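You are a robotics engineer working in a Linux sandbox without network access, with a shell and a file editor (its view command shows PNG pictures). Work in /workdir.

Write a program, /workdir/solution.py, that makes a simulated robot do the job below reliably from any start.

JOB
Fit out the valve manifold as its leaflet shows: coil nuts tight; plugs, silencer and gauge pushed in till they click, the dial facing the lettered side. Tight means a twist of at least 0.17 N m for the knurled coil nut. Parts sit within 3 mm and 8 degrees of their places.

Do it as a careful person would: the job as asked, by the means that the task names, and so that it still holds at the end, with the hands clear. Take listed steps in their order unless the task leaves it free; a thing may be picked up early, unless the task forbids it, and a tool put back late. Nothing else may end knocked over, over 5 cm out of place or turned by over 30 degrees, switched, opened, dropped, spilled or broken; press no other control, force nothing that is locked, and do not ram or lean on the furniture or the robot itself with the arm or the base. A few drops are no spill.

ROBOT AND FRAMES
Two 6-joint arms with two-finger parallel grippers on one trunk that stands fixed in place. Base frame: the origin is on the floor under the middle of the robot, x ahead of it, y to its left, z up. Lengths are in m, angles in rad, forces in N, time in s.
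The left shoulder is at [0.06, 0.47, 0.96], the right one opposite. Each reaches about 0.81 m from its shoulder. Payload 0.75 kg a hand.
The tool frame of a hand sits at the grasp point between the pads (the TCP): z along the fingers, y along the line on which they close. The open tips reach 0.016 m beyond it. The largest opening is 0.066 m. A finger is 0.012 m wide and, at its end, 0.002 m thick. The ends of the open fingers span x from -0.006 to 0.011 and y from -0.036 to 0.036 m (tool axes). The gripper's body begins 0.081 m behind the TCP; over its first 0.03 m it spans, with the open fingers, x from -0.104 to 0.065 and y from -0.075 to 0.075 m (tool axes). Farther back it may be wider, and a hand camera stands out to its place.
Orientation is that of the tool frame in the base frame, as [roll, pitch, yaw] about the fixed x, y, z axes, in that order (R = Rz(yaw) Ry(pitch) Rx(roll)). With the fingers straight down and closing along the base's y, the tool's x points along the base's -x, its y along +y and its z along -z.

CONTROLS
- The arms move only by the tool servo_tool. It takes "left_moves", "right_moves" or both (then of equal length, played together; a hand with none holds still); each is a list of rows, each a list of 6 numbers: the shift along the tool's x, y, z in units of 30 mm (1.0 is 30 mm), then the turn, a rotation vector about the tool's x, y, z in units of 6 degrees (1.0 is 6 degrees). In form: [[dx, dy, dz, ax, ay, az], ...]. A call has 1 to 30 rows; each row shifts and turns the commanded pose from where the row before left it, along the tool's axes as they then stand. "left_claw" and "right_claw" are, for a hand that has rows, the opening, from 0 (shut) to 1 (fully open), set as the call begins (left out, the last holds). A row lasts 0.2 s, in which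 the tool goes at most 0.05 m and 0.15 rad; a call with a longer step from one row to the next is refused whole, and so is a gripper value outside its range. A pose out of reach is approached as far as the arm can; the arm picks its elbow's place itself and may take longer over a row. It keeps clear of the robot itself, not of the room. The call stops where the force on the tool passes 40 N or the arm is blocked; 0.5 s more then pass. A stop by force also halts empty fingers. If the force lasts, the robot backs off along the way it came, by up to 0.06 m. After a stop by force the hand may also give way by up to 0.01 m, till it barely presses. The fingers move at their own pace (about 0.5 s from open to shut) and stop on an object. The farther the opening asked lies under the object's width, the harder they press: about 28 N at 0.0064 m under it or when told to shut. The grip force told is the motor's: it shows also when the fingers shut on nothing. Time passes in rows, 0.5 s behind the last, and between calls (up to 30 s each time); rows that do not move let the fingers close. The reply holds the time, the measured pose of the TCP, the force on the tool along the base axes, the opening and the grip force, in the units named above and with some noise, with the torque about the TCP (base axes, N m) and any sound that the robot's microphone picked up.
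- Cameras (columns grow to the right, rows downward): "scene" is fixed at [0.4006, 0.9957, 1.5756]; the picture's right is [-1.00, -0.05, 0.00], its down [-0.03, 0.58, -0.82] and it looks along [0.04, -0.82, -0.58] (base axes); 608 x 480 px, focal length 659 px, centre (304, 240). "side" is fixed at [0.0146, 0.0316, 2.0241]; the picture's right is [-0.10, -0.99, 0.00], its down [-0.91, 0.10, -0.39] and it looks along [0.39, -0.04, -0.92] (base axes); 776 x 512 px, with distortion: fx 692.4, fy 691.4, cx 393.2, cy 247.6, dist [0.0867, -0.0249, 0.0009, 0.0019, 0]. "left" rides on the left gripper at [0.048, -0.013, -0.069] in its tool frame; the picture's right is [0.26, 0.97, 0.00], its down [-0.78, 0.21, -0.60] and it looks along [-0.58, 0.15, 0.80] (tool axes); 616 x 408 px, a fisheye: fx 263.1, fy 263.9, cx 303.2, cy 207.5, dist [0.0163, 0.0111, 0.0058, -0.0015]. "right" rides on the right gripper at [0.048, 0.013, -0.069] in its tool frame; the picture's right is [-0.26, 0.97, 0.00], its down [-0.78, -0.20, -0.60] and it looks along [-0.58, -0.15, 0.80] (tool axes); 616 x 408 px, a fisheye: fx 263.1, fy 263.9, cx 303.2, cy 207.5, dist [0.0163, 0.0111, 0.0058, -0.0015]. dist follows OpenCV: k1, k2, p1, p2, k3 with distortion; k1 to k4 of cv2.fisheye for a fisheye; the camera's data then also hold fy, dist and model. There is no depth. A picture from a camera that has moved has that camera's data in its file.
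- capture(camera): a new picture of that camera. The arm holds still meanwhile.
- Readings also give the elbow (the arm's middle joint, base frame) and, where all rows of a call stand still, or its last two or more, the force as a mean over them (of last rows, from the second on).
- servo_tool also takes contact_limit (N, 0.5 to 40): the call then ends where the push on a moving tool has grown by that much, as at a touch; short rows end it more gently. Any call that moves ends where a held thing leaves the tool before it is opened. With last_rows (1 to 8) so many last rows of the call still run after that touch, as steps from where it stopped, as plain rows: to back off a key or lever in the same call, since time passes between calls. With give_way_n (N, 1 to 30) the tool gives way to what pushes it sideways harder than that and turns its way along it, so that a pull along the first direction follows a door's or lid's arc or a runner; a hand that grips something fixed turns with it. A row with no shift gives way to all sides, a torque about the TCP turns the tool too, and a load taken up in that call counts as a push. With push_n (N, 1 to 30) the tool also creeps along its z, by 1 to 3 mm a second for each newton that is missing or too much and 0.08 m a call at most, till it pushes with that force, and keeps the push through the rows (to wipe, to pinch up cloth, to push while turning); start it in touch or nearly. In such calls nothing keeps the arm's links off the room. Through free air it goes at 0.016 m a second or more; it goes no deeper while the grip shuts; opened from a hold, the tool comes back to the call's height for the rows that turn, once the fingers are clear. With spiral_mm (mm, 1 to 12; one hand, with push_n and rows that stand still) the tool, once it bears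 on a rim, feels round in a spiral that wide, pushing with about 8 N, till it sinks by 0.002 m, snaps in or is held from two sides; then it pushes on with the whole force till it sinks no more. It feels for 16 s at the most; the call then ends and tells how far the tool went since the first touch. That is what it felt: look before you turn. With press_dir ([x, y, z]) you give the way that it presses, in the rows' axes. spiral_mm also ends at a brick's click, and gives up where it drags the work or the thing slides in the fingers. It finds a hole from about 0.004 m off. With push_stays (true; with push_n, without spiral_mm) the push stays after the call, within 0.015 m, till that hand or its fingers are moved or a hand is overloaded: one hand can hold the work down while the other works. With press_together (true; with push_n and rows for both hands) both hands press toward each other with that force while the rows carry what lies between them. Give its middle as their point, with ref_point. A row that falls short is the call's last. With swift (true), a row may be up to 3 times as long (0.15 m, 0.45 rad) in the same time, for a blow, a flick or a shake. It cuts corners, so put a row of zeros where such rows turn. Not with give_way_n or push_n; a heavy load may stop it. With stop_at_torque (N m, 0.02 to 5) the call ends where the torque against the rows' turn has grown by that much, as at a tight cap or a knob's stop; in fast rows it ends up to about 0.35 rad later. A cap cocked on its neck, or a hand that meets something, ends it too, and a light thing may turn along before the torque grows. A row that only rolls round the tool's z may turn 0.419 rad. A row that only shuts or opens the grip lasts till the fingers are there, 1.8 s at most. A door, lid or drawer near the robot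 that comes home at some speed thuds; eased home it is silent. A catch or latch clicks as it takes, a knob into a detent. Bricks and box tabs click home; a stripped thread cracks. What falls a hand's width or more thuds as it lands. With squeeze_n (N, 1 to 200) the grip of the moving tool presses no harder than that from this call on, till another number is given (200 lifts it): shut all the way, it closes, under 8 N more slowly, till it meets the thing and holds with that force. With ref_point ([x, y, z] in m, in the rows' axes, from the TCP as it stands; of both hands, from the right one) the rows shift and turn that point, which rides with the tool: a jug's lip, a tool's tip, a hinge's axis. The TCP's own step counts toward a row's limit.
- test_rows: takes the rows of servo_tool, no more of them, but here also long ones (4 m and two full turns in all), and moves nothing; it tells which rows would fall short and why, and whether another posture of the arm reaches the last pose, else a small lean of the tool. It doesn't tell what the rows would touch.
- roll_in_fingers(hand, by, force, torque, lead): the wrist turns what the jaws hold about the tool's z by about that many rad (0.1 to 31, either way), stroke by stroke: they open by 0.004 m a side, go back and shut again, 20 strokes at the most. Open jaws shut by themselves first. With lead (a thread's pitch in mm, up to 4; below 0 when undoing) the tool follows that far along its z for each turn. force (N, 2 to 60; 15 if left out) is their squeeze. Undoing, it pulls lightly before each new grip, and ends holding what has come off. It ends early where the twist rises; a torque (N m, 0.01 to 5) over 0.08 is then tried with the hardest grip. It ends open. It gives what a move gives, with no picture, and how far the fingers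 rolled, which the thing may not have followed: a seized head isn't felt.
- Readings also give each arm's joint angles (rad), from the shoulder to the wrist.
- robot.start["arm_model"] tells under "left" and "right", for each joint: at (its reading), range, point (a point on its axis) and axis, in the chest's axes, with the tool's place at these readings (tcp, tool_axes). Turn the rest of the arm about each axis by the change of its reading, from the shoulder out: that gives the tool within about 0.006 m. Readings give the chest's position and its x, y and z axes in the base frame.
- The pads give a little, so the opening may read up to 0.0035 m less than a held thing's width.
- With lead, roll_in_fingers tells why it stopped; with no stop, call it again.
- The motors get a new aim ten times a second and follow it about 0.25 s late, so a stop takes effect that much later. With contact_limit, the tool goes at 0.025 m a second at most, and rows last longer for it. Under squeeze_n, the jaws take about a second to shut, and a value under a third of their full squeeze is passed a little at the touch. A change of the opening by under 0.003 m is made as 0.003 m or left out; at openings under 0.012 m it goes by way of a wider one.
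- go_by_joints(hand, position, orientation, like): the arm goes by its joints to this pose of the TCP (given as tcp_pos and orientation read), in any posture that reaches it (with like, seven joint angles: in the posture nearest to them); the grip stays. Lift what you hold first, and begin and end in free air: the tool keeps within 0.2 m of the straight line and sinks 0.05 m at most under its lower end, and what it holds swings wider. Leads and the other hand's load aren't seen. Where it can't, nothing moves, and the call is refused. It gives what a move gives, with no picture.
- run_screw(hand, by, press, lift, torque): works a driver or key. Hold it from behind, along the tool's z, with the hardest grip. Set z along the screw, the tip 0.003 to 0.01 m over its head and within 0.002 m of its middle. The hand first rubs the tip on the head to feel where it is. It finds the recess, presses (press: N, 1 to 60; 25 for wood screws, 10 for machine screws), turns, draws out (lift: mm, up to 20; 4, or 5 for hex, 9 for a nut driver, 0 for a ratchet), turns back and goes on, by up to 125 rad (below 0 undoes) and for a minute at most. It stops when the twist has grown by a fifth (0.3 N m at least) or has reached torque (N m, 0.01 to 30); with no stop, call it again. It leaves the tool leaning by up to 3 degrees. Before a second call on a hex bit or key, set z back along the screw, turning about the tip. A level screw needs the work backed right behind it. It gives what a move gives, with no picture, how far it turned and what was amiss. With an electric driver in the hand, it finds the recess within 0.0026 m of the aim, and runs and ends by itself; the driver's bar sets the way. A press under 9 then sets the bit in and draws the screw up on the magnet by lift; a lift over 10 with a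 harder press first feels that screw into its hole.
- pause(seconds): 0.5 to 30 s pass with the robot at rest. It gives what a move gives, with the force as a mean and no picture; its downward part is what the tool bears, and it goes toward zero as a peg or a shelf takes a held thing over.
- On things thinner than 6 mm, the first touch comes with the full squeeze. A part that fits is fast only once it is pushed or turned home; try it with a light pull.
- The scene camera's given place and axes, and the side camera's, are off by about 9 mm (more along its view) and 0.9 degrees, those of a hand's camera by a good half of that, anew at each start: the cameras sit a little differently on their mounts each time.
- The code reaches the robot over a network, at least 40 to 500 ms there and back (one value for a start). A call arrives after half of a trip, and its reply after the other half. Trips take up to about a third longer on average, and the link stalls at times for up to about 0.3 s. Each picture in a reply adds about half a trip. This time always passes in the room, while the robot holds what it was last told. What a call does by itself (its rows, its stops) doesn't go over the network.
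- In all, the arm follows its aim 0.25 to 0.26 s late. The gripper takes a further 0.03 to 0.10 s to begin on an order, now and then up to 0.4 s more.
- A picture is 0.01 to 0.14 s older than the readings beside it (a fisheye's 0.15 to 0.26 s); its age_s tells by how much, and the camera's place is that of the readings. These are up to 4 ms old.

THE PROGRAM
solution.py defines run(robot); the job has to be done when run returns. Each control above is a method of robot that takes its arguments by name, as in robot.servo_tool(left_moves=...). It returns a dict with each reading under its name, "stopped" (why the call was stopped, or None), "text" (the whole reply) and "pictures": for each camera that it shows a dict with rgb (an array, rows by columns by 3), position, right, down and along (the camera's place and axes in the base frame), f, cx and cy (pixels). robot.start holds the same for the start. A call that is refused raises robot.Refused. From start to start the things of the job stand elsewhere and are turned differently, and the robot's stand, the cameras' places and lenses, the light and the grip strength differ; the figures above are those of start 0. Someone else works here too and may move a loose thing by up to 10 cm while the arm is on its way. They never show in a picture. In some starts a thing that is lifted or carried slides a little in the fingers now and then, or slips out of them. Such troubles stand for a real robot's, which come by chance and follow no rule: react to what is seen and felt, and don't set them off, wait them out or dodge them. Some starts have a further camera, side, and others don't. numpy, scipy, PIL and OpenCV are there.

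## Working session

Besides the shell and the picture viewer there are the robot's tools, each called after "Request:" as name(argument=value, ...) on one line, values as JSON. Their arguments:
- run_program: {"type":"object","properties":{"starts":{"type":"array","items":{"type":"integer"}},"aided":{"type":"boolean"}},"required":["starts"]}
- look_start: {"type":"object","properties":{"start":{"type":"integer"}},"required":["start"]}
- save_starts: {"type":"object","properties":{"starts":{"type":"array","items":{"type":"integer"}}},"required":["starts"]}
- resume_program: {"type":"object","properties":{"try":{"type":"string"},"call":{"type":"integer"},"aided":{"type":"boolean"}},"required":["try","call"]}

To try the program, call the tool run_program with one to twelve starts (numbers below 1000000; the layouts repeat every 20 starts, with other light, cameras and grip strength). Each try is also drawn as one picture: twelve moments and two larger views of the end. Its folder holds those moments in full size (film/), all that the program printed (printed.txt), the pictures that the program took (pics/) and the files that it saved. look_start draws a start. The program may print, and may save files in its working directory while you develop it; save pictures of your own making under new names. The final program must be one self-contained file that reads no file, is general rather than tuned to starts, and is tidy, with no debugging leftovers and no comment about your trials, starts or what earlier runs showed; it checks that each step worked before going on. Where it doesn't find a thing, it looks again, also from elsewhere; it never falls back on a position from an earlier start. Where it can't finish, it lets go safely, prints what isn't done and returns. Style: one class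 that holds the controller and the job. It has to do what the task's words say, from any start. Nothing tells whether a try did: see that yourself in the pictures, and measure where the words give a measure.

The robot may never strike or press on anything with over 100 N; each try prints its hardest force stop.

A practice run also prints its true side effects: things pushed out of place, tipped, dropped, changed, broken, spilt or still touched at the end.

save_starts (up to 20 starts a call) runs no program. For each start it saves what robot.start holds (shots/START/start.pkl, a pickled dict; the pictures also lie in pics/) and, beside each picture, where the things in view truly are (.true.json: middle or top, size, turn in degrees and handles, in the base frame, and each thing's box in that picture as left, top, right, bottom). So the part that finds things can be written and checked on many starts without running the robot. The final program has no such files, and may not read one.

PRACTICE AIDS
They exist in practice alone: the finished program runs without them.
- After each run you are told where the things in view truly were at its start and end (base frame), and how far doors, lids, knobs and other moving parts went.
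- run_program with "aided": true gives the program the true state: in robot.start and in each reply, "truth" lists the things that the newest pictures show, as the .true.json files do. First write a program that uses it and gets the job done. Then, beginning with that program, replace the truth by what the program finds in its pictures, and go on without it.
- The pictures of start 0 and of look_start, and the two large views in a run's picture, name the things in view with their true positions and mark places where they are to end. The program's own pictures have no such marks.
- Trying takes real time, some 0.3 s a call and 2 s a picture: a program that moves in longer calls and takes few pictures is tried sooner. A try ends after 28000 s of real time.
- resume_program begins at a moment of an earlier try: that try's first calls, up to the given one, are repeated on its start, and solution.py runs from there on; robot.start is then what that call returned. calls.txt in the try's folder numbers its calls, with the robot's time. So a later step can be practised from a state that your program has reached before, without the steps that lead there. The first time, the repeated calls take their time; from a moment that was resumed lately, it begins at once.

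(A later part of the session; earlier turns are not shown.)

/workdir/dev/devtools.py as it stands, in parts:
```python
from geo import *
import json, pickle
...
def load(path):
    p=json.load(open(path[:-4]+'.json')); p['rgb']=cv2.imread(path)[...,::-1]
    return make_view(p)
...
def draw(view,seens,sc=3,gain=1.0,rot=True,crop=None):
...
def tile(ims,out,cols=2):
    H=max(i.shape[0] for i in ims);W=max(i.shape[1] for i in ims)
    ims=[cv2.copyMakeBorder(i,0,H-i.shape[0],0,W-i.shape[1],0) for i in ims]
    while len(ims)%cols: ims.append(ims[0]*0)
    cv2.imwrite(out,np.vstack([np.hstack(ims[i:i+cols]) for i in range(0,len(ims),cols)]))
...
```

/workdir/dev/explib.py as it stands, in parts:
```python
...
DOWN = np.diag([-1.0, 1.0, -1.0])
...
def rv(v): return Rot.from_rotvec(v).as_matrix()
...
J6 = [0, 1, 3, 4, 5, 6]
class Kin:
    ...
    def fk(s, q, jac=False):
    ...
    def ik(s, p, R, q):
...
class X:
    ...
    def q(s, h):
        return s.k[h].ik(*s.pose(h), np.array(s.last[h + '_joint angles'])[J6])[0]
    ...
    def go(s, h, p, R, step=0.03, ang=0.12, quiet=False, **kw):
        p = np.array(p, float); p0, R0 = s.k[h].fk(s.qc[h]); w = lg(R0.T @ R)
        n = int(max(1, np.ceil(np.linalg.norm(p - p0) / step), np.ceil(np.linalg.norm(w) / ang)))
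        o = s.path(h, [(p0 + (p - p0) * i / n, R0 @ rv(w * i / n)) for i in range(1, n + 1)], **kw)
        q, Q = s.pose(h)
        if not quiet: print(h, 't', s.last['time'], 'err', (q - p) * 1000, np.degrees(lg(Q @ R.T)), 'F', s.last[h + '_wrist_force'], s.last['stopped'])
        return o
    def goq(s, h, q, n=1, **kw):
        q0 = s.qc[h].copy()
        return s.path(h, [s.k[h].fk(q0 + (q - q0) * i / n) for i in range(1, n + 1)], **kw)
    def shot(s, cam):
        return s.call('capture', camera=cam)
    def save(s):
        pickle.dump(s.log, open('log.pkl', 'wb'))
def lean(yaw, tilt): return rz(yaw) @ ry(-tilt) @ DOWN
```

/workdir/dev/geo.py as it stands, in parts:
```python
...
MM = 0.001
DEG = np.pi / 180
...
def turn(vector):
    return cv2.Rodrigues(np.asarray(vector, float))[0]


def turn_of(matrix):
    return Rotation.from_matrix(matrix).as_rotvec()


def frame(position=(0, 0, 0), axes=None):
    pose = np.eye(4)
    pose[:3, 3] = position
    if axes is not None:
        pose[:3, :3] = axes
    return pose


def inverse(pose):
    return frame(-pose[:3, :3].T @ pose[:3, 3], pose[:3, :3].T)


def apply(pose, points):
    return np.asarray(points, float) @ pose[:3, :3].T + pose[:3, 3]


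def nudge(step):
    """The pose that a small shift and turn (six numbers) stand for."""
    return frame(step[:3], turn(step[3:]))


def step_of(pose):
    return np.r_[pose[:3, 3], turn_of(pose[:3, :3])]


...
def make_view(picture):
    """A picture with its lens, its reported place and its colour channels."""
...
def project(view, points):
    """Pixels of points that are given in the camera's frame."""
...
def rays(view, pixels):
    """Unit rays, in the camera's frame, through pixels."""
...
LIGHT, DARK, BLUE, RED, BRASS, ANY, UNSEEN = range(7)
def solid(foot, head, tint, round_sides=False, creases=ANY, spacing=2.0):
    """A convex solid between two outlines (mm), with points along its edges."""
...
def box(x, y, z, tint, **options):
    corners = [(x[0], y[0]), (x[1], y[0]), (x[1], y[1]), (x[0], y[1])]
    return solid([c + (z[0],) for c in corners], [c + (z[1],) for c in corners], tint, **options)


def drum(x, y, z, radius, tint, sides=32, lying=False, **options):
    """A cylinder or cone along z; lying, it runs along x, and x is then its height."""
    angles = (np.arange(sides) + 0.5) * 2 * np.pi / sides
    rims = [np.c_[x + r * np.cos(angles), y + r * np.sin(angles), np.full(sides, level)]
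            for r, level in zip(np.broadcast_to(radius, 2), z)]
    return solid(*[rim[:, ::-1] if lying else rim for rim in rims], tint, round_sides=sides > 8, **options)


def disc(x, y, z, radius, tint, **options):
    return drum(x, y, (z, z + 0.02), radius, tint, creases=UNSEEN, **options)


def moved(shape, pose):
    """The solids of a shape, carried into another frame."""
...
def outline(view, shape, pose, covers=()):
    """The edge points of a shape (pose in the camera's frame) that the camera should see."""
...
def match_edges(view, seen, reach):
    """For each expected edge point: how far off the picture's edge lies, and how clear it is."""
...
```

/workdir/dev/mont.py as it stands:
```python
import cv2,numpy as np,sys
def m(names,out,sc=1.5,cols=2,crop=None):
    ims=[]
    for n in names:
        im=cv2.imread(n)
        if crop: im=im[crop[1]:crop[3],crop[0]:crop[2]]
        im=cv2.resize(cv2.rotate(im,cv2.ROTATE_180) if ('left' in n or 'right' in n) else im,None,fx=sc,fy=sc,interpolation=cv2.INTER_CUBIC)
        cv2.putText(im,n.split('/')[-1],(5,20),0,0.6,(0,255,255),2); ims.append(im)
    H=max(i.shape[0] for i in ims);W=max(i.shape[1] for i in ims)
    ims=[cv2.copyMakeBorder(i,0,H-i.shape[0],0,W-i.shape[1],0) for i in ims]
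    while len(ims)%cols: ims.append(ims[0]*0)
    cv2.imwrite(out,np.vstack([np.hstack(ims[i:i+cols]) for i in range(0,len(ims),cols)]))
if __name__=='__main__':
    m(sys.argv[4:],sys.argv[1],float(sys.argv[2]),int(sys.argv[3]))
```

```bash
cd /workdir/dev; P=../runs/005_start1/pics; ls $P/*.png | xargs -n1 basename | tr '\n' ' '; python3 mont.py ../pics/a.png 1 3 $(ls $P/*right.png | sed -n '8,10p') $(ls $P/*left.png | tail -11 | head -9)
```

```text
000_left.png 000_right.png 000_scene.png 000_side.png 005_left.png 006_right.png 008_left.png 009_right.png 011_left.png 012_right.png 015_left.png 016_right.png 018_left.png 019_right.png 022_left.png 023_right.png 028_right.png 031_right.png 034_right.png 038_left.png 040_left.png 042_left.png 045_left.png 047_left.png 050_left.png 052_left.png 054_left.png 057_left.png 059_left.png 061_left.png 065_right.png 068_right.png 070_right.png 072_right.png 075_right.png 077_right.png 079_right.png 082_right.png 
```

View /workdir/pics/a.png

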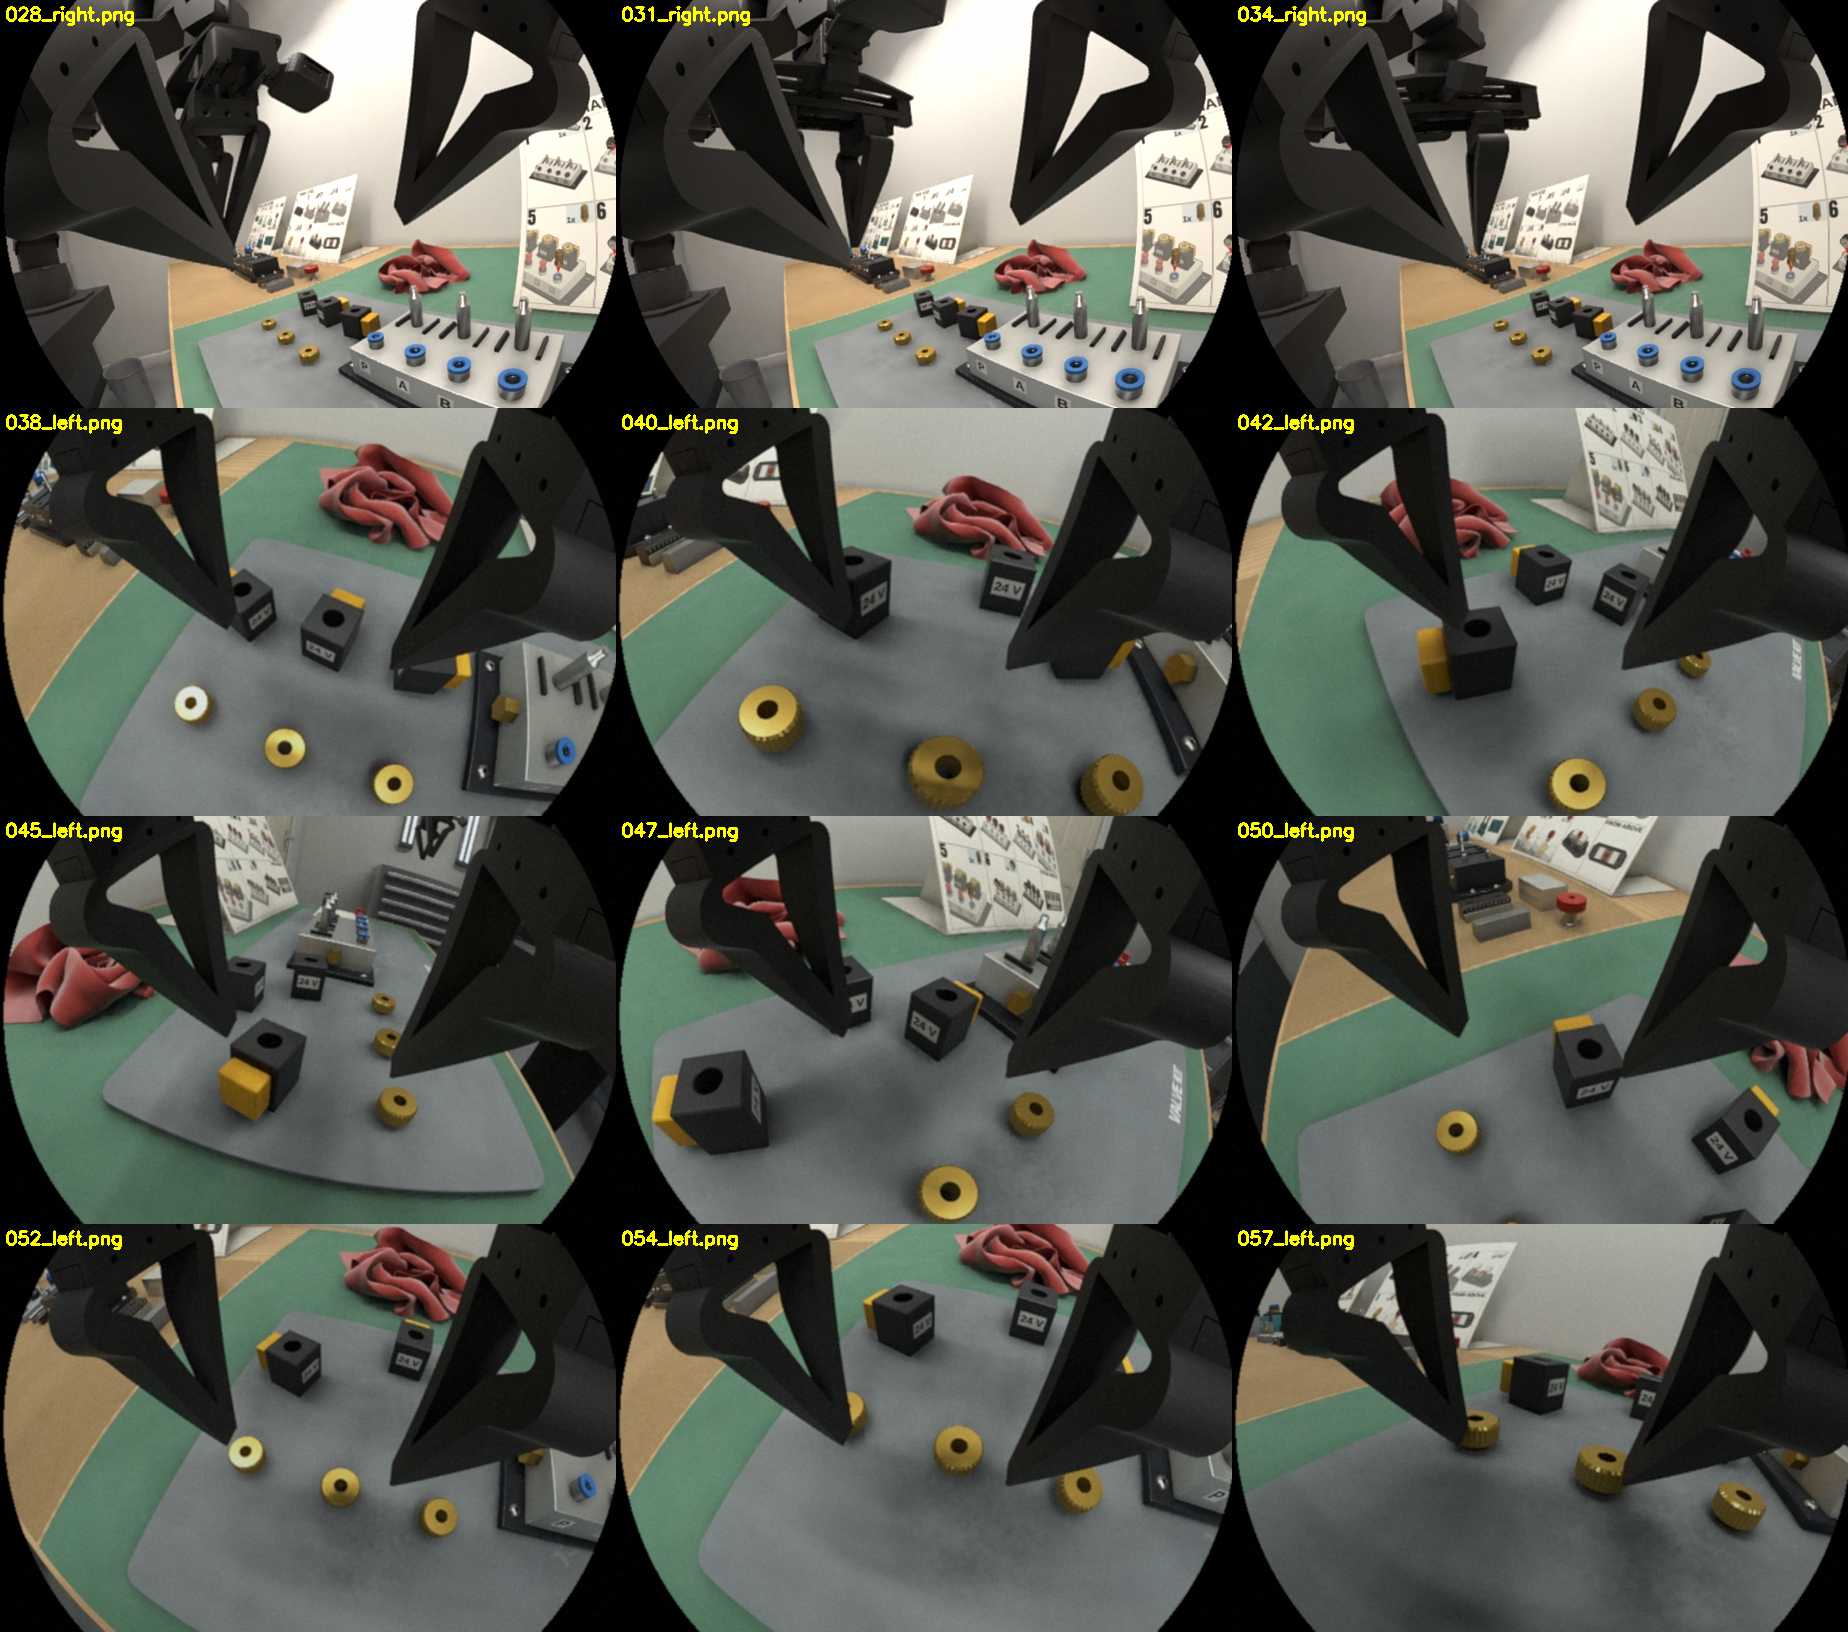

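```bash
cd /workdir/dev; python3 - <<'E'
import cv2,numpy as np
P='../runs/005_start1/pics/'
ims=[]
for n in ['006_right','012_right','019_right','005_left','011_left','018_left']:
    im=cv2.imread(P+n+'.png'); im=(255*(im/255.)**0.55).astype(np.uint8)
    im=cv2.rotate(im,cv2.ROTATE_180); ims.append(im)
cv2.imwrite('../pics/a.png',np.vstack([np.hstack(ims[:3]),np.hstack(ims[3:])]))
E
```

```text
(no output)
```

View /workdir/pics/a.png

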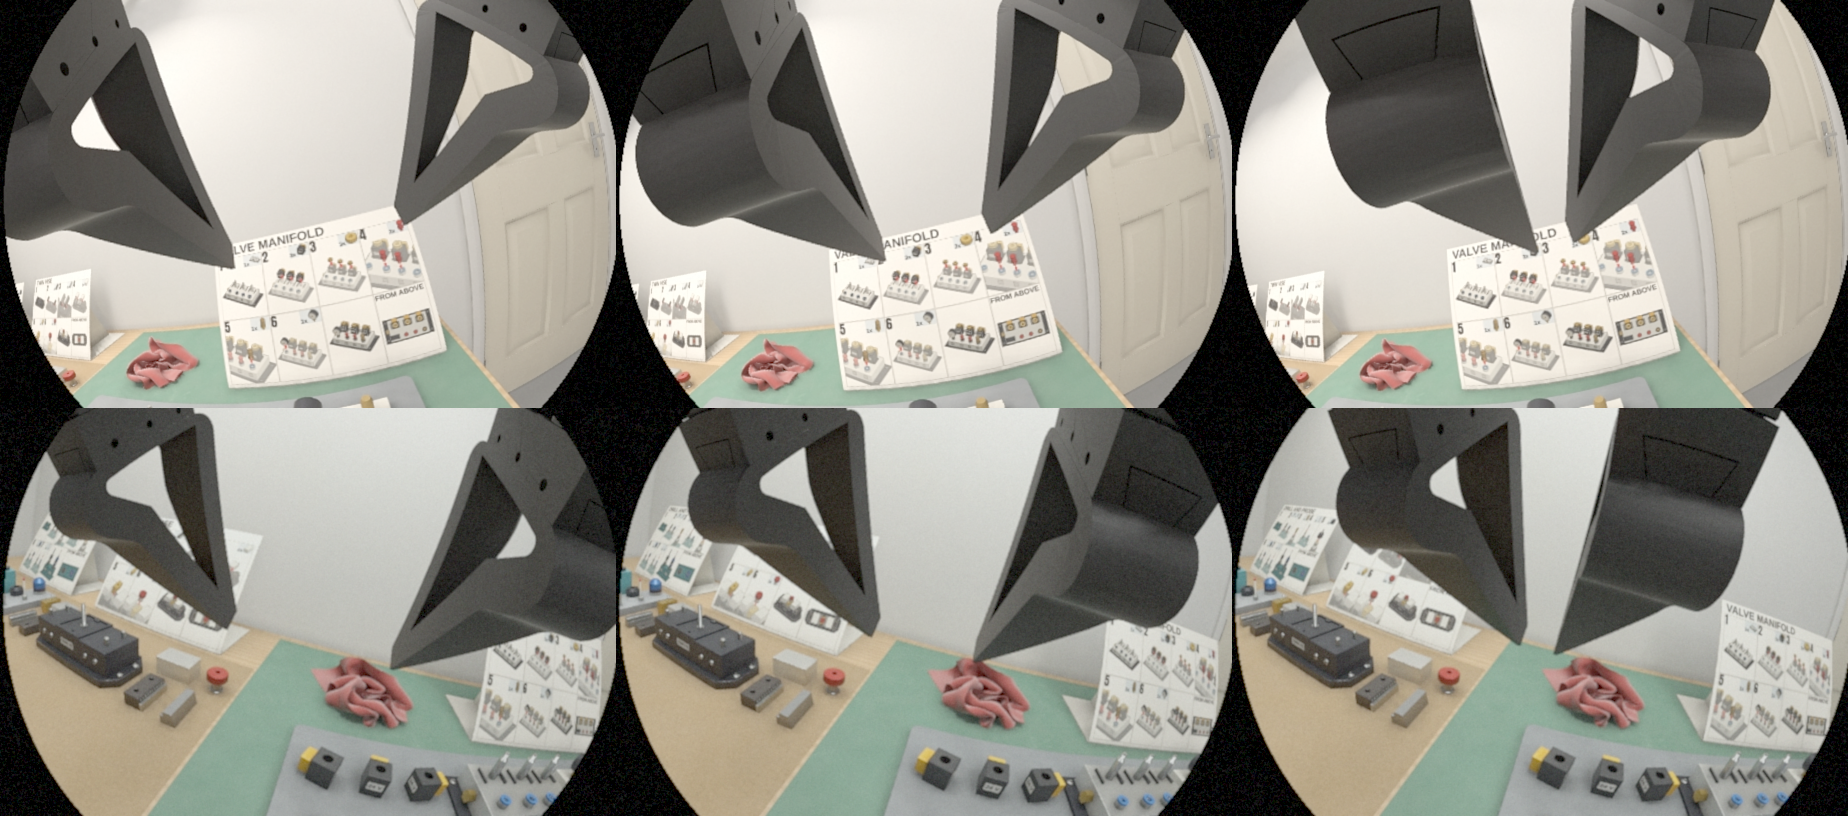

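```bash
cd /workdir/dev; cat > fing0.py <<'E'
from devtools import *
from scipy.optimize import least_squares
L=pickle.load(open('../runs/005_start1/log.pkl','rb'))
for h in ('right','left'):
  for i,(n,kw,o,qc) in enumerate(L[:12]):
    if n=='capture' and kw['camera']==h:
        r=[x[2] for x in L[:i] if h+'_tcp_pos' in x[2]][-1]
        v=make_view(o['pictures'][h]); T=frame(r[h+'_tcp_pos'],Rotation.from_euler('xyz',r[h+'_orientation']).as_matrix())
        M=inverse(T)@v.pose; print(h,M[:3,3]*1e3,np.degrees(turn_of(M[:3,:3])), list(o.keys()))
        if h=='right': Mr=M
print(Mr)
obs={'tipf':[(66.1,1,234,268),(66.1,-1,405,226),(40,1,266,261),(40,-1,373,234),(13,1,305,251),(13,-1,339,241)],
'tipb':[(66.1,1,232,244),(66.1,-1,394,208),(40,1,268,240),(40,-1,366,215),(13,-1,333,222)],
'top':[(66.1,1,137,28),(66.1,-1,420,5),(40,1,184,13),(40,-1,386,2),(13,-1,341,3)],
'bendi':[(66.1,1,100,212),(66.1,-1,535,128),(40,1,184,192),(40,-1,491,131),(13,1,282,172),(13,-1,435,139)],
'bendo':[(66.1,-1,562,128),(40,1,90,224),(40,-1,534,133),(13,1,165,207),(13,-1,494,138)],
'knee':[(66.1,-1,558,85),(40,-1,524,80),(13,-1,470,75),(40,1,133,110),(66.1,1,50,140)],
'kneeo':[(66.1,-1,589,95),(40,-1,569,95),(13,-1,538,92),(40,1,20,145),(13,1,95,125)],
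'holeb':[(66.1,1,210,226),(66.1,-1,415,182),(40,1,248,220),(40,-1,383,190),(13,-1,347,198)],
'holet':[(66.1,1,135,42),(66.1,-1,436,12),(40,1,186,25),(40,-1,402,8),(13,-1,354,7)],
'holek':[(66.1,1,71,135),(66.1,-1,532,73),(40,1,151,105),(40,-1,495,70),(13,-1,440,68)],
'holem':[(66.1,1,128,151),(66.1,-1,485,95),(40,1,193,132),(40,-1,453,95),(13,-1,398,99)]}
for k,o in obs.items():
    f=lambda x:np.concatenate([project(v,apply(inverse(Mr),np.array([x[0],s*(w/2+x[1])+x[3],x[2]])*MM))-[615-a,407-b] for w,s,a,b in o]+[[x[3]*0.02]])
    s=least_squares(f,[0,0,0,0]); print(k,s.x,np.abs(s.fun).max().round(1))
E
python3 fing0.py
```

```text
right [ 47.36  12.47 -70.28] [-25.58 -33.44 100.79] ['stopped', 'text', 'taken', 'pictures']
right [ 47.11  12.31 -70.51] [-25.58 -33.42 100.78] ['stopped', 'text', 'taken', 'pictures']
right [ 47.02  12.25 -70.38] [-25.59 -33.41 100.84] ['stopped', 'text', 'taken', 'pictures']
left [ 47.67 -12.72 -69.28] [-31.1  -23.93  72.47] ['stopped', 'text', 'taken', 'pictures']
left [ 48.07 -13.07 -69.4 ] [-31.13 -23.98  72.41] ['stopped', 'text', 'taken', 'pictures']
left [ 47.98 -12.86 -69.32] [-31.14 -24.03  72.41] ['stopped', 'text', 'taken', 'pictures']
[[-0.26 -0.78 -0.58  0.05]
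 [ 0.97 -0.21 -0.15  0.01]
 [ 0.   -0.6   0.8  -0.07]
 [ 0.    0.    0.    1.  ]]
tipf [ 7.47  0.05 14.69 -2.37] 1.9
tipb [-1.44 -0.46 14.97 -3.08] 2.1
top [-27.1    7.69 -56.25  -1.68] 4.7
bendi [ 24.15   5.14 -46.31  -1.82] 4.1
bendo [ 24.62  20.65 -45.12  -1.09] 3.5
knee [ 21.49   8.31 -57.07  -3.18] 5.5
kneeo [ 20.62  29.03 -56.21  -4.33] 14.1
holeb [-0.54  3.23 -0.97 -2.9 ] 1.2
holet [-19.4    7.46 -55.6   -2.65] 1.9
holek [ 17.02   7.17 -55.21  -2.19] 1.6
holem [  8.53   6.4  -43.81  -2.98] 3.2
```

```bash
cd /workdir/dev; cat > fing1.py <<'E'
from devtools import *
import glob
from scipy.spatial import cKDTree
def make(p,w):
    out=[]
    for s in(1,-1):
        tip=[(p['x0'],p['yi']),(p['x1'],p['yi']),(p['x1'],p['yo']),(p['x0'],p['yo'])]
        base=[(p['bx0'],p['byi']),(p['bx1'],p['byi']),(p['bx1'],p['byo']),(p['bx0'],p['byo'])]
        out.append(solid([(x,s*(w/2+y),p['z']) for x,y in tip],[(x,s*(w/2+y),-40) for x,y in base],DARK,creases=UNSEEN))
    for o in out: o.edges=o.edges[o.edges[:,2]>-0.0399]
    return out
par=dict(x0=-2,x1=7,yi=0,yo=2,z=15.5,bx0=-21.5,bx1=22.5,byi=5.5,byo=19)
def mount(h):
    s=1 if h=='left' else -1
    return frame([0.048,-s*0.013,-0.069],Rotation.from_matrix(np.array([[s*.26,.97,0],[-.78,s*.205,-.60],[-.58,s*.15,.8]]).T).as_matrix())
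def coarse(v,sh,T):
    best=None
    for dz in(-8,-4,0,4,8):
        T1=frame([0,0,dz*MM])@T; s=outline(v,sh,T1)
        g=np.arange(-30,31,2.); sc=np.zeros((len(g),len(g)))
        gy,gx=np.gradient(cv2.GaussianBlur(np.log(v.grey+10),(0,0),1.5))
        P=np.round(s.pixels[None,None]+np.stack(np.meshgrid(g,g),-1)[:,:,None]).astype(int); P=np.clip(P,0,v.size-1)
        sc=np.clip(gx[P[...,1],P[...,0]]*s.normals[:,0]+gy[P[...,1],P[...,0]]*s.normals[:,1],-.1,.1).mean(-1)
        i,j=np.unravel_index(sc.argmax(),sc.shape)
        if best is None or sc[i,j]>best[0]: best=(sc[i,j],frame([g[j]/263*.07,g[i]/263*.07,0])@T1)
    return best[1]
groups=[];Ms={'left':[],'right':[]}
for s in range(20):
    d=pickle.load(open(f'../shots/{s}/start.pkl','rb'))
    for h in Ms:
        v=make_view(d['pictures'][h]); Ms[h].append(inverse(frame(d[h+'_tcp_pos'],Rotation.from_euler('xyz',d[h+'_orientation']).as_matrix()))@v.pose)
        groups.append([h,[(v,66)],s])
M={h:frame(np.mean([m[:3,3] for m in Ms[h]],0),Rotation.from_matrix([m[:3,:3] for m in Ms[h]]).mean().as_matrix()) for h in Ms}
for h in M: print(h,M[h][:3,3]*1e3,np.std([m[:3,3] for m in Ms[h]],0)*1e3,np.round(Rotation.from_matrix(M[h][:3,:3]).as_euler('xyz',True),2).tolist())
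for r in('005_start1','005_start16'):
    L=pickle.load(open(f'../runs/{r}/log.pkl','rb'))
    for h in Ms:
        groups.append([h,list(zip([make_view(o['pictures'][h]) for n,kw,o,_ in L if n=='capture' and kw['camera']==h][:5],(66,53,40,26,13))),r])
poses=[coarse(g[1][0][0],make(par,66),inverse(M[g[0]])) for g in groups]
free=list(par); n=len(free)
for it,reach in enumerate((8,8,6,5,4,3,3,2,2,2,1.5,1.5)):
    N=n+6*len(groups);H=np.zeros((N,N));g=np.zeros(N);q=[]
    for i,(h,vs,_) in enumerate(groups):
        T=poses[i]; qq=[]
        for v,w in vs:
            sh=make(par,w);E0=np.vstack([s.edges for s in sh]);s=outline(v,sh,T);off,wt=match_edges(v,s,reach);idx=cKDTree(E0[:,:3]).query(s.points)[1]
            wt=wt*np.clip(1-(off/(reach+.5))**2,0,1)**2/(1+off**2)*4; J=np.zeros((len(off),N))
            for j,k in enumerate(free):
                dE=np.vstack([x.edges for x in make({**par,k:par[k]+1e-4},w)])[:,:3]-E0[:,:3]
                J[:,j]=np.sum((project(v,apply(T,s.points+dE[idx]))-s.pixels)*s.normals,1)/1e-4
            for j in range(6):
                J[:,n+6*i+j]=np.sum((project(v,apply(nudge(np.eye(6)[j]*1e-5)@T,s.points))-s.pixels)*s.normals,1)/1e-5
            H+=J.T@(J*wt[:,None]);g+=J.T@(wt*off);qq.append(np.mean((wt>.5)&(abs(off)<.7)))
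        q.append(np.mean(qq));sl=slice(n+6*i,n+6*i+6);W=np.diag(1/np.array([.003,.003,.005,.006,.006,.006])**2);H[sl,sl]+=W;g[sl]-=W@step_of(T@M[h])
    H[np.arange(n),np.arange(n)]+=1 if it>1 else 1e5
    d=np.linalg.solve(H,g)
    for j,k in enumerate(free): par[k]+=d[j]
    poses=[nudge(d[n+6*i:n+6*i+6])@T for i,T in enumerate(poses)]
print({k:round(float(x),2) for k,x in par.items()})
A=np.array([step_of(T@M[g[0]])*[1e3,1e3,1e3,57.3,57.3,57.3] for T,g in zip(poses,groups)])
print(np.array(q)); print(A[-4:]); ok=np.array(q)>0.6; print(ok.sum(),A[ok].mean(0),A[ok].std(0),abs(A[ok]).max(0))
tile([draw(v,[outline(v,make(par,w),poses[i])],1,1.5) for i in(-1,-4) for v,w in groups[i][1][::2]],'../pics/a.png',3)
E
python3 fing1.py
```

```text
left [ 47.83 -12.72 -69.1 ] [0.21 0.22 0.15] [-36.64, 0.0, 75.17]
right [ 47.9   12.62 -70.28] [0.35 0.31 0.23] [-36.63, -0.0, 104.85]
{'x0': -2.13, 'x1': 7.81, 'yi': 0.07, 'yo': 1.69, 'z': 16.66, 'bx0': -22.59, 'bx1': 19.04, 'byi': 5.75, 'byo': 26.7}
[0.96 0.51 0.96 0.94 0.89 0.96 0.97 0.78 0.93 0.9  0.98 0.94 0.91 0.98 0.93 0.95 0.95 0.93 0.96 0.95 0.97 0.96 0.96 0.72 0.89 0.95 0.93 0.93 0.93 0.97 0.94 0.92 0.77
 0.92 0.93 0.93 0.93 0.96 0.85 0.93 0.97 0.96 0.46 0.95]
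[[ 1.2   1.02  5.29 -0.4  -0.19  0.15]
 [-2.34  1.65  0.14  0.42  0.04 -0.65]
 [ 3.89 -1.23 -0.72  0.15 -0.23 -0.17]
 [-3.31  0.73  5.91 -0.57  0.38 -0.35]]
42 [ 0.2   0.08  0.31  0.01  0.01 -0.02] [2.46 2.5  6.01 0.3  0.39 0.36] [ 4.47  5.14 16.58  0.58  1.03  0.93]
```

View /workdir/pics/a.png

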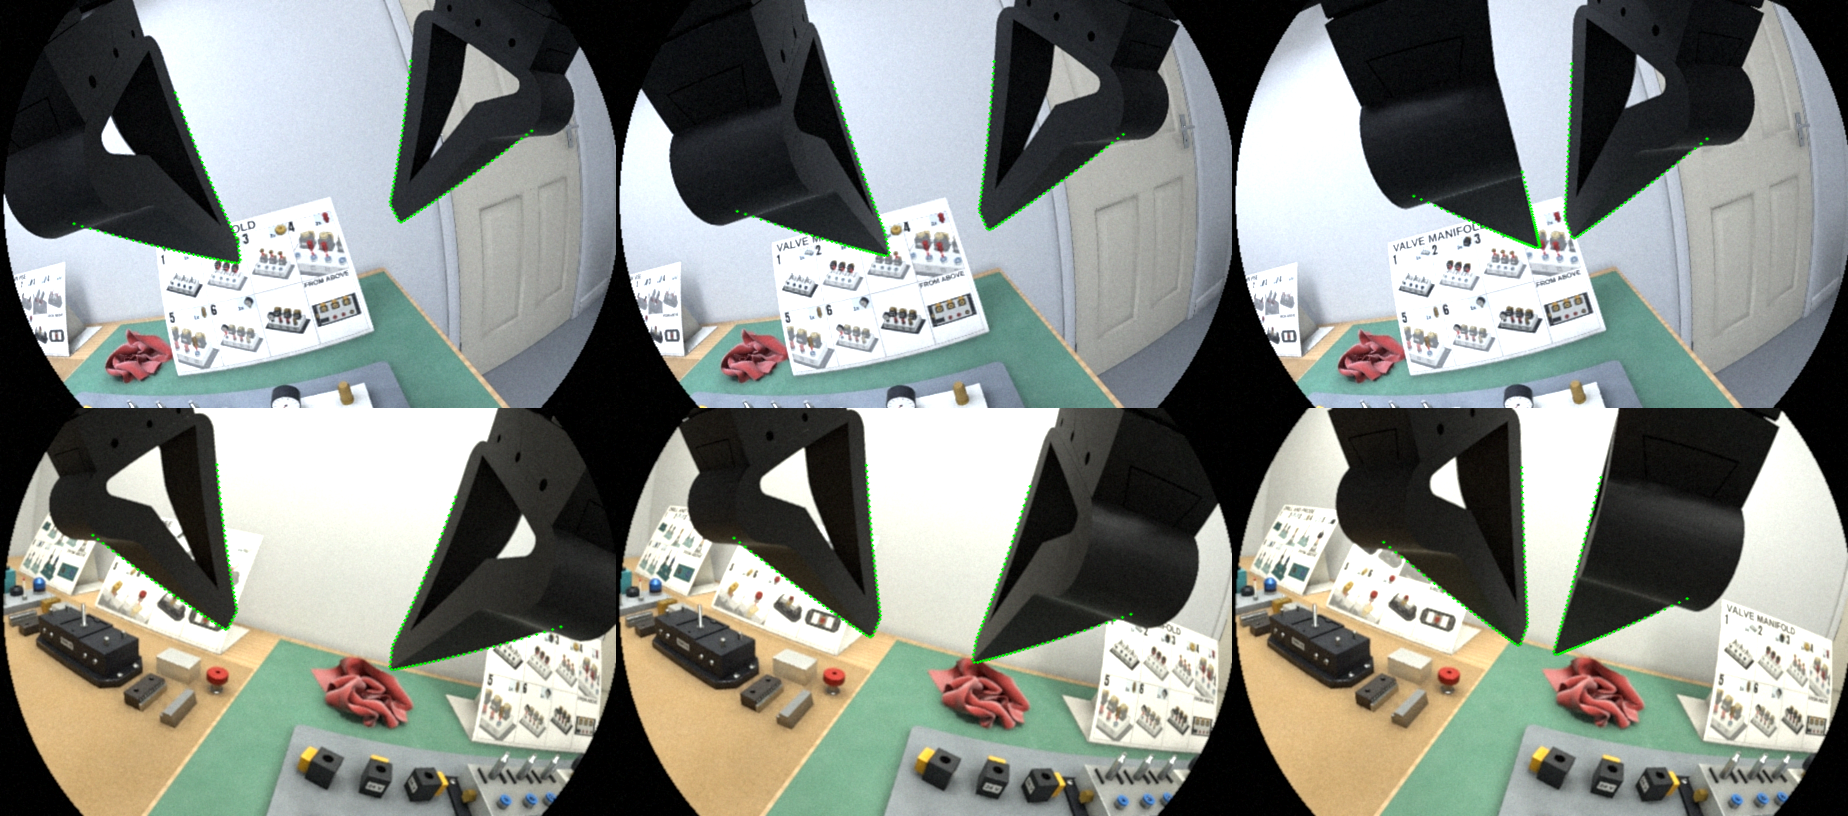

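```bash
cd /workdir/dev; cat > vis.py <<'E'


# ---------------------------------------------------------------- fitting shapes to pictures

def pixel_rates(view, seen, pose):
    """How far each edge point moves along its normal for each small move of the shape."""
    points = apply(pose, seen.points)
    rates = np.stack([np.sum((project(view, points + 1e-5 * axis) - seen.pixels) * seen.normals, 1)
                      for axis in pose[:3, :3].T], 1) / 1e-5
    return np.c_[rates, np.cross(seen.points, rates)]


def refine(view, shape, pose, guess, covariance, covers=(), reaches=(4, 3, 2, 1.5)):
    """Pull a shape's pose onto the picture's edges; the guess holds it by its covariance."""
    prior = np.linalg.inv(covariance)
    evidence, support, count = np.zeros((6, 6)), 0.0, 0
    for reach in reaches:
        seen = outline(view, shape, pose, covers)
        count = len(seen.points)
        if count < 12:
            return Record(pose=guess, covariance=covariance, evidence=0 * evidence, support=0.0, count=count)
        offsets, clarity = match_edges(view, seen, reach)
        rates = pixel_rates(view, seen, pose)
        drift, step = step_of(inverse(guess) @ pose), np.zeros(6)
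        for width in (reach, reach / 2, max(reach / 4, 0.5)):
            weights = clarity / (1 + ((offsets - rates @ step) / width) ** 2) ** 2
            evidence = rates.T @ (rates * weights[:, None])
            step = np.linalg.solve(evidence + prior, rates.T @ (weights * offsets) - prior @ drift)
        support = float(np.mean(np.minimum(2 * clarity, 1) * (np.abs(offsets - rates @ step) < 0.9)))
        pose = pose @ nudge(step)
    return Record(pose=pose, covariance=np.linalg.inv(evidence + prior), evidence=evidence,
                  support=support, count=count)


def slopes(view):
    if not hasattr(view, "slopes"):
        smooth = [cv2.GaussianBlur(channel, (0, 0), 1.2) for channel in view.channels]
        view.slopes = np.stack([np.stack(np.gradient(s)[::-1], -1) / view.contrast[..., None] for s in smooth])
    return view.slopes


def slide(view, shape, pose, radius, covers=(), keep=1):
    """The best few poses that a shift across the picture, by up to radius pixels, gives."""
    seen = outline(view, shape, pose, covers)
    if len(seen.points) < 12:
        return []
    some = slice(None, None, len(seen.points) // 300 + 1)
    steps = np.arange(-(radius // 2), radius // 2 + 1) * 2
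    shifts = np.stack(np.meshgrid(steps, steps), -1)
    spots = np.clip(np.rint(seen.pixels[some] + shifts[:, :, None]).astype(int), 0, view.size - 1)
    drop = -np.sum(slopes(view)[seen.tints[some], spots[..., 1], spots[..., 0]] * seen.normals[some], -1)
    scores = np.clip(np.where(seen.tints[some] == ANY, 0.5 * np.abs(drop), drop), -0.3, 1).mean(-1).astype(np.float32)
    peaks = np.argwhere(scores >= cv2.dilate(scores, np.ones((5, 5), np.uint8)))
    peaks = sorted(peaks, key=lambda peak: -scores[tuple(peak)])[:keep]
    middle = apply(pose, seen.points.mean(0))
    aim = project(view, middle)
    return [(scores[tuple(peak)],
             frame(rays(view, aim + shifts[tuple(peak)]) * np.linalg.norm(middle) - middle) @ pose) for peak in peaks]


def locate(view, shape, guess, covariance, covers=(), radius=12, variants=None, tries=2):
    """Search round a guess (or variants of it) and refine the likeliest matches."""
    found = [match for pose in variants or [guess] for match in slide(view, shape, pose, radius, covers, tries)]
    found = [pose for _, pose in sorted(found, key=lambda match: -match[0])[:tries]] or [guess]
    fits = [refine(view, shape, pose, guess, covariance, covers) for pose in found]
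    return max(fits, key=lambda fit: fit.support)


def spread(shift, angle):
    return np.diag(np.r_[np.broadcast_to(shift, 3) * MM, np.broadcast_to(angle, 3) * DEG] ** 2)


# ---------------------------------------------------------------- the kit, in mm

PORTS = {"P": (-30, 66, 3), "A": (-30, 18, 4), "B": (-30, -24, 4), "R": (-30, -66, 5)}
STEMS = [(22, 56), (22, 0), (22, -56)]
BLOCK_TOP, PORT_TOP, STEM_TOP = 40, 51.3, 85


def manifold_shape():
    shape = [box((-54, 54), (-108, 108), (0, 7.8), DARK, creases=UNSEEN, spacing=3),
             box((-47.7, 47.5), (-87.8, 87.8), (7.8, BLOCK_TOP), ANY, spacing=3)]
    for x, y, bore in PORTS.values():
        shape += [drum(x, y, (BLOCK_TOP, 49.5), bore + 4.3, ANY, sides=20, creases=UNSEEN),
                  drum(x, y, (49.5, PORT_TOP), bore + 5.2, BLUE, creases=UNSEEN),
                  disc(x, y, PORT_TOP, bore + 0.2, ANY, sides=16)]
    for x, y in STEMS:
        shape += [drum(x, y, (BLOCK_TOP, 73.8), 6.4, ANY, creases=UNSEEN),
                  drum(x, y, (73.8, 76), (6.4, 3), UNSEEN, sides=12, creases=UNSEEN),
                  drum(x, y, (76, STEM_TOP), 3, ANY, sides=12, creases=UNSEEN)]
        shape += [box((x - 13.7, x + 13.7), (y + side * 16, y + side * 20), (BLOCK_TOP, 44), DARK, creases=UNSEEN)
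                  for side in (-1, 1)]
    return shape


def finger_shape(opening):
    """Both fingers in the tool's frame: the wedges that show sharp edges, and the bulk behind."""
    shape = []
    for side in (1, -1):
        def section(x, y, z):
            return [(a, side * (opening / MM / 2 + b), z)
                    for a, b in ((x[0], y[0]), (x[1], y[0]), (x[1], y[1]), (x[0], y[1]))]
        root = section((-22.6, 19), (5.75, 26.7), -40)
        wedge = solid(section((-2.1, 7.8), (0.05, 1.7), 16.6), root, DARK, creases=UNSEEN)
        wedge.edges = wedge.edges[wedge.edges[:, 2] > -34 * MM]
        shape += [wedge, solid(section((-22.6, 23), (5.75, 30), -40), section((-30, 32), (7, 40), -90),
                               UNSEEN, creases=UNSEEN)]
    return shape
E
cat > mk.sh <<'E'
cd /workdir/dev; cat geo.py vis.py > core.py
E
sh mk.sh; sed -i 's/^from geo import/from core import/' devtools.py
cat > armerr.py <<'E'
from devtools import *
from explib import Kin, J6
from scipy.optimize import least_squares
import time
def tcp(r,h): return frame(r[h+'_tcp_pos'],Rotation.from_euler('xyz',r[h+'_orientation']).as_matrix())
def shots(L,h):
    out=[]
    for i,(n,kw,o,*_) in enumerate(L):
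        if n=='capture' and kw['camera']==h:
            r=[x[2] for x in L[:i] if h+'_tcp_pos' in x[2]][-1]; out.append((make_view(o['pictures'][h]),r))
    return out
def calib(v,r,h):
    M=inverse(inverse(tcp(r,h))@v.pose)
    return locate(v,finger_shape(r[h+'_gripper_width']),M,spread(5,0.4),radius=30,variants=[frame([0,0,d*MM])@M for d in range(-18,19,4)],tries=3)
if __name__=='__main__':
    L=pickle.load(open('../runs/004_start6/log.pkl','rb'));h='right';S=shots(L,h)
    c=calib(*S[0],h); print(c.support,np.sqrt(np.diag(c.covariance))*1e3)
    k=Kin(L[0][2]['arm_model'][h],np.array([0,0,.96])); W=frame([.55,-.03,.748]); sh=manifold_shape(); corr=np.eye(4); data=[]
    for v,r in S[:-2]:
        t=time.time(); G=c.pose@corr@inverse(tcp(r,h))@W
        f=locate(v,sh,G,spread(20,5),moved(finger_shape(r[h+'_gripper_width']),c.pose),radius=40,variants=[frame(axes=turn([0,0,a*DEG]))@G for a in(-6,-3,0,3,6)],tries=3)
        true=W@inverse(f.pose)@c.pose; corr=inverse(true)@tcp(r,h)
        q=k.ik(tcp(r,h)[:3,3],tcp(r,h)[:3,:3],np.array(r[h+'_joint angles'])[J6])[0]; qt=k.ik(true[:3,3],true[:3,:3],q)[0]
        print('%.2f %4d %.1fs'%(f.support,f.count,time.time()-t),(true[:3,3]-tcp(r,h)[:3,3])*1e3,np.degrees(turn_of(true[:3,:3]@tcp(r,h)[:3,:3].T)),q,np.round((qt-q)*1e3))
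E
python3 armerr.py
```

```text
0.9655172228813171 [0.0594 0.0717 0.1685 3.0914 2.4352 1.7954]
0.89  962 0.5s [-8.2254 10.5815  5.7359] [ 4.1139 -1.0393 -2.301 ] [ 0.8307  0.4958  1.4461 -0.2466  0.6186  0.4127] [ 26. -21.  38. -48. -67. 126.]
0.89  657 0.5s [-7.4835  9.7817  5.2027] [ 3.978  -1.9497 -2.409 ] [ 0.7148  0.5022  1.4386 -0.2344  0.6222  0.3978] [ 26. -27.  54. -64. -81. 139.]
0.88  987 0.6s [-7.0381 10.4424  4.9265] [ 3.9119 -1.5153 -2.3454] [ 0.7739  0.5567  1.4427 -0.2437  0.616   0.4109] [ 25. -21.  43. -50. -73. 125.]
0.88  732 0.5s [-8.3107 10.1773  6.0873] [ 4.009  -1.6402 -2.3998] [ 0.7721  0.4812  1.4401 -0.2295  0.6175  0.3962] [ 29. -26.  48. -66. -74. 142.]
0.89 1003 0.5s [-7.3083 10.0904  4.6147] [ 3.9557 -1.4553 -2.3866] [ 0.7725  0.4982  1.4999 -0.2385  0.6128  0.4062] [ 25. -22.  44. -49. -73. 126.]
0.90  563 0.5s [-8.6157 10.4282  6.4175] [ 4.1399 -1.566  -2.3199] [ 0.7732  0.5035  1.3885 -0.2432  0.6169  0.4068] [ 28. -26.  48. -67. -75. 143.]
0.89  933 0.4s [-7.14    9.8089  5.5676] [ 3.8699 -1.4433 -2.7354] [ 0.7735  0.5049  1.438  -0.1473  0.6179  0.4117] [ 27. -23.  44. -55. -76. 132.]
0.88  706 0.5s [-8.4307 10.4224  5.1429] [ 4.2218 -1.5786 -1.9444] [ 0.7739  0.5072  1.4391 -0.3407  0.6153  0.4059] [ 26. -25.  49. -62. -74. 137.]
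0.88 1003 0.5s [-7.404  10.3529  4.4619] [ 3.6984 -1.5941 -2.6355] [ 0.772   0.5082  1.4438 -0.2378  0.708   0.4055] [ 27. -23.  43. -45. -68. 124.]
0.90  593 0.4s [-9.0216 10.3794  5.9341] [ 4.2124 -1.2389 -2.2292] [ 0.7735  0.5102  1.4399 -0.2419  0.5183  0.4069] [ 28. -23.  46. -77. -74. 154.]
0.88  859 0.5s [-8.1181 10.4913  5.3828] [ 3.991  -1.6007 -2.415 ] [ 0.7731  0.5117  1.4401 -0.2396  0.6121  0.501 ] [ 28. -24.  47. -64. -74. 140.]
0.87  843 0.5s [-8.1576  9.936   5.6234] [ 4.0714 -1.6104 -2.3397] [ 0.7735  0.5148  1.4351 -0.2417  0.6178  0.3116] [ 27. -26.  50. -60. -77. 136.]
0.88  601 0.4s [-6.3083  9.5237  5.4393] [ 3.9469 -1.7801 -2.5773] [ 0.71    0.678   1.28   -0.185   0.5962  0.311 ] [ 23. -26.  55. -57. -85. 132.]
0.81  897 0.5s [-7.9278 10.0542  4.6188] [ 3.8493 -1.0441 -2.2631] [ 0.7417  0.6762  1.4183 -0.2684  0.4768  0.426 ] [ 23. -20.  43. -59. -68. 135.]
0.83  862 0.5s [-12.6389  13.2963   1.6073] [ 4.5103  0.2874 -0.3888] [ 0.8838  0.727   1.3731 -0.8522  0.4842  1.1969] [ 23. -12.  32. -58. -51. 133.]
0.85  733 0.5s [-7.1301  8.9142  5.4778] [ 4.1333 -0.9359 -2.7379] [ 0.8086  0.7755  1.1317 -0.1111  0.6281  0.1802] [ 21. -27.  57. -37. -86. 114.]
0.82  661 0.4s [-8.8843  9.1245  4.8145] [ 4.5695 -0.3994 -2.0105] [ 0.8703  0.8081  1.1596 -0.2296  0.4947  0.3426] [ 20. -23.  55. -51. -87. 127.]
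0.29  604 0.4s [-5.7759 15.4922 -5.0339] [ 1.0752 -2.7706 -1.011 ] [ 0.9303  0.7585  1.465  -1.0429  0.7062  1.6765] [ 39.  39. -31. -73.  31. 114.]
0.88  983 0.4s [-5.1474  8.8247  0.1966] [ 2.6783 -2.3069 -3.6319] [ 0.8171  0.9293  0.6565 -0.1261  1.4277  0.829 ] [  20.  -49.   99.  -14. -100.   99.]
0.85  837 0.5s [-2.8615  6.3948 -0.0289] [ 1.6354 -3.1378 -4.0484] [ 0.6633  0.8539  0.9327  0.0063  1.3049 -0.0308] [  19.  -45.   89.  -20. -104.   95.]
0.77  787 0.5s [-1.3206  0.8731  1.1486] [ 0.536  -0.8328 -4.9946] [ 0.4706  0.7555  1.193   0.6231  0.9065 -1.2443] [ 14. -39.  75.   2. -97.  59.]
0.89  722 0.5s [-12.1255  12.9316   3.6268] [ 4.3787  0.2252 -1.1872] [ 0.8234  0.5338  1.6709 -0.752   0.4278  1.0837] [ 26. -16.  28. -44. -43. 126.]
```

```bash
cd /workdir/dev; cat > e4.py <<'E'
def run(robot):
    x = X(robot); D = np.radians
    rng = np.random.default_rng(1)
    x.go('right', [0.35, -0.35, 1.0], DOWN); x.go('left', [0.35, 0.35, 1.0], DOWN)
    for h, s in (('left', 1), ('right', -1)):
        x.shot(h); n = 0
        while n < 26:
            p = np.array([rng.uniform(0.36, 0.58), -0.03 + s * rng.uniform(0.0, 0.25), rng.uniform(0.90, 0.96)])
            d = np.array([0.55, -0.03]) - p[:2]
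            R = rv(rng.normal(size=3) * [0.15, 0.15, 0]) @ lean(np.arctan2(d[1], d[0]) + rng.uniform(-0.5, 0.5), 0.1)
            q, e = x.k[h].ik(p, R, x.qc[h])
            if e > 1e-5 or q[2] < 0.55 or np.linalg.norm(d) > 0.22 or abs(q[5]) > 2.5: continue
            p0, R0 = x.k[h].fk(x.qc[h]); q0 = x.qc[h]
            m = int(np.abs(q - q0).max() / 0.05) + 1
            if m > 28: continue
            x.goq(h, q, m); x.shot(h); n += 1
        x.go(h, [0.35, s * 0.35, 1.0], DOWN)
    x.save()
E
cat explib.py e4.py > ../solution.py
```

```text
(no output)
```

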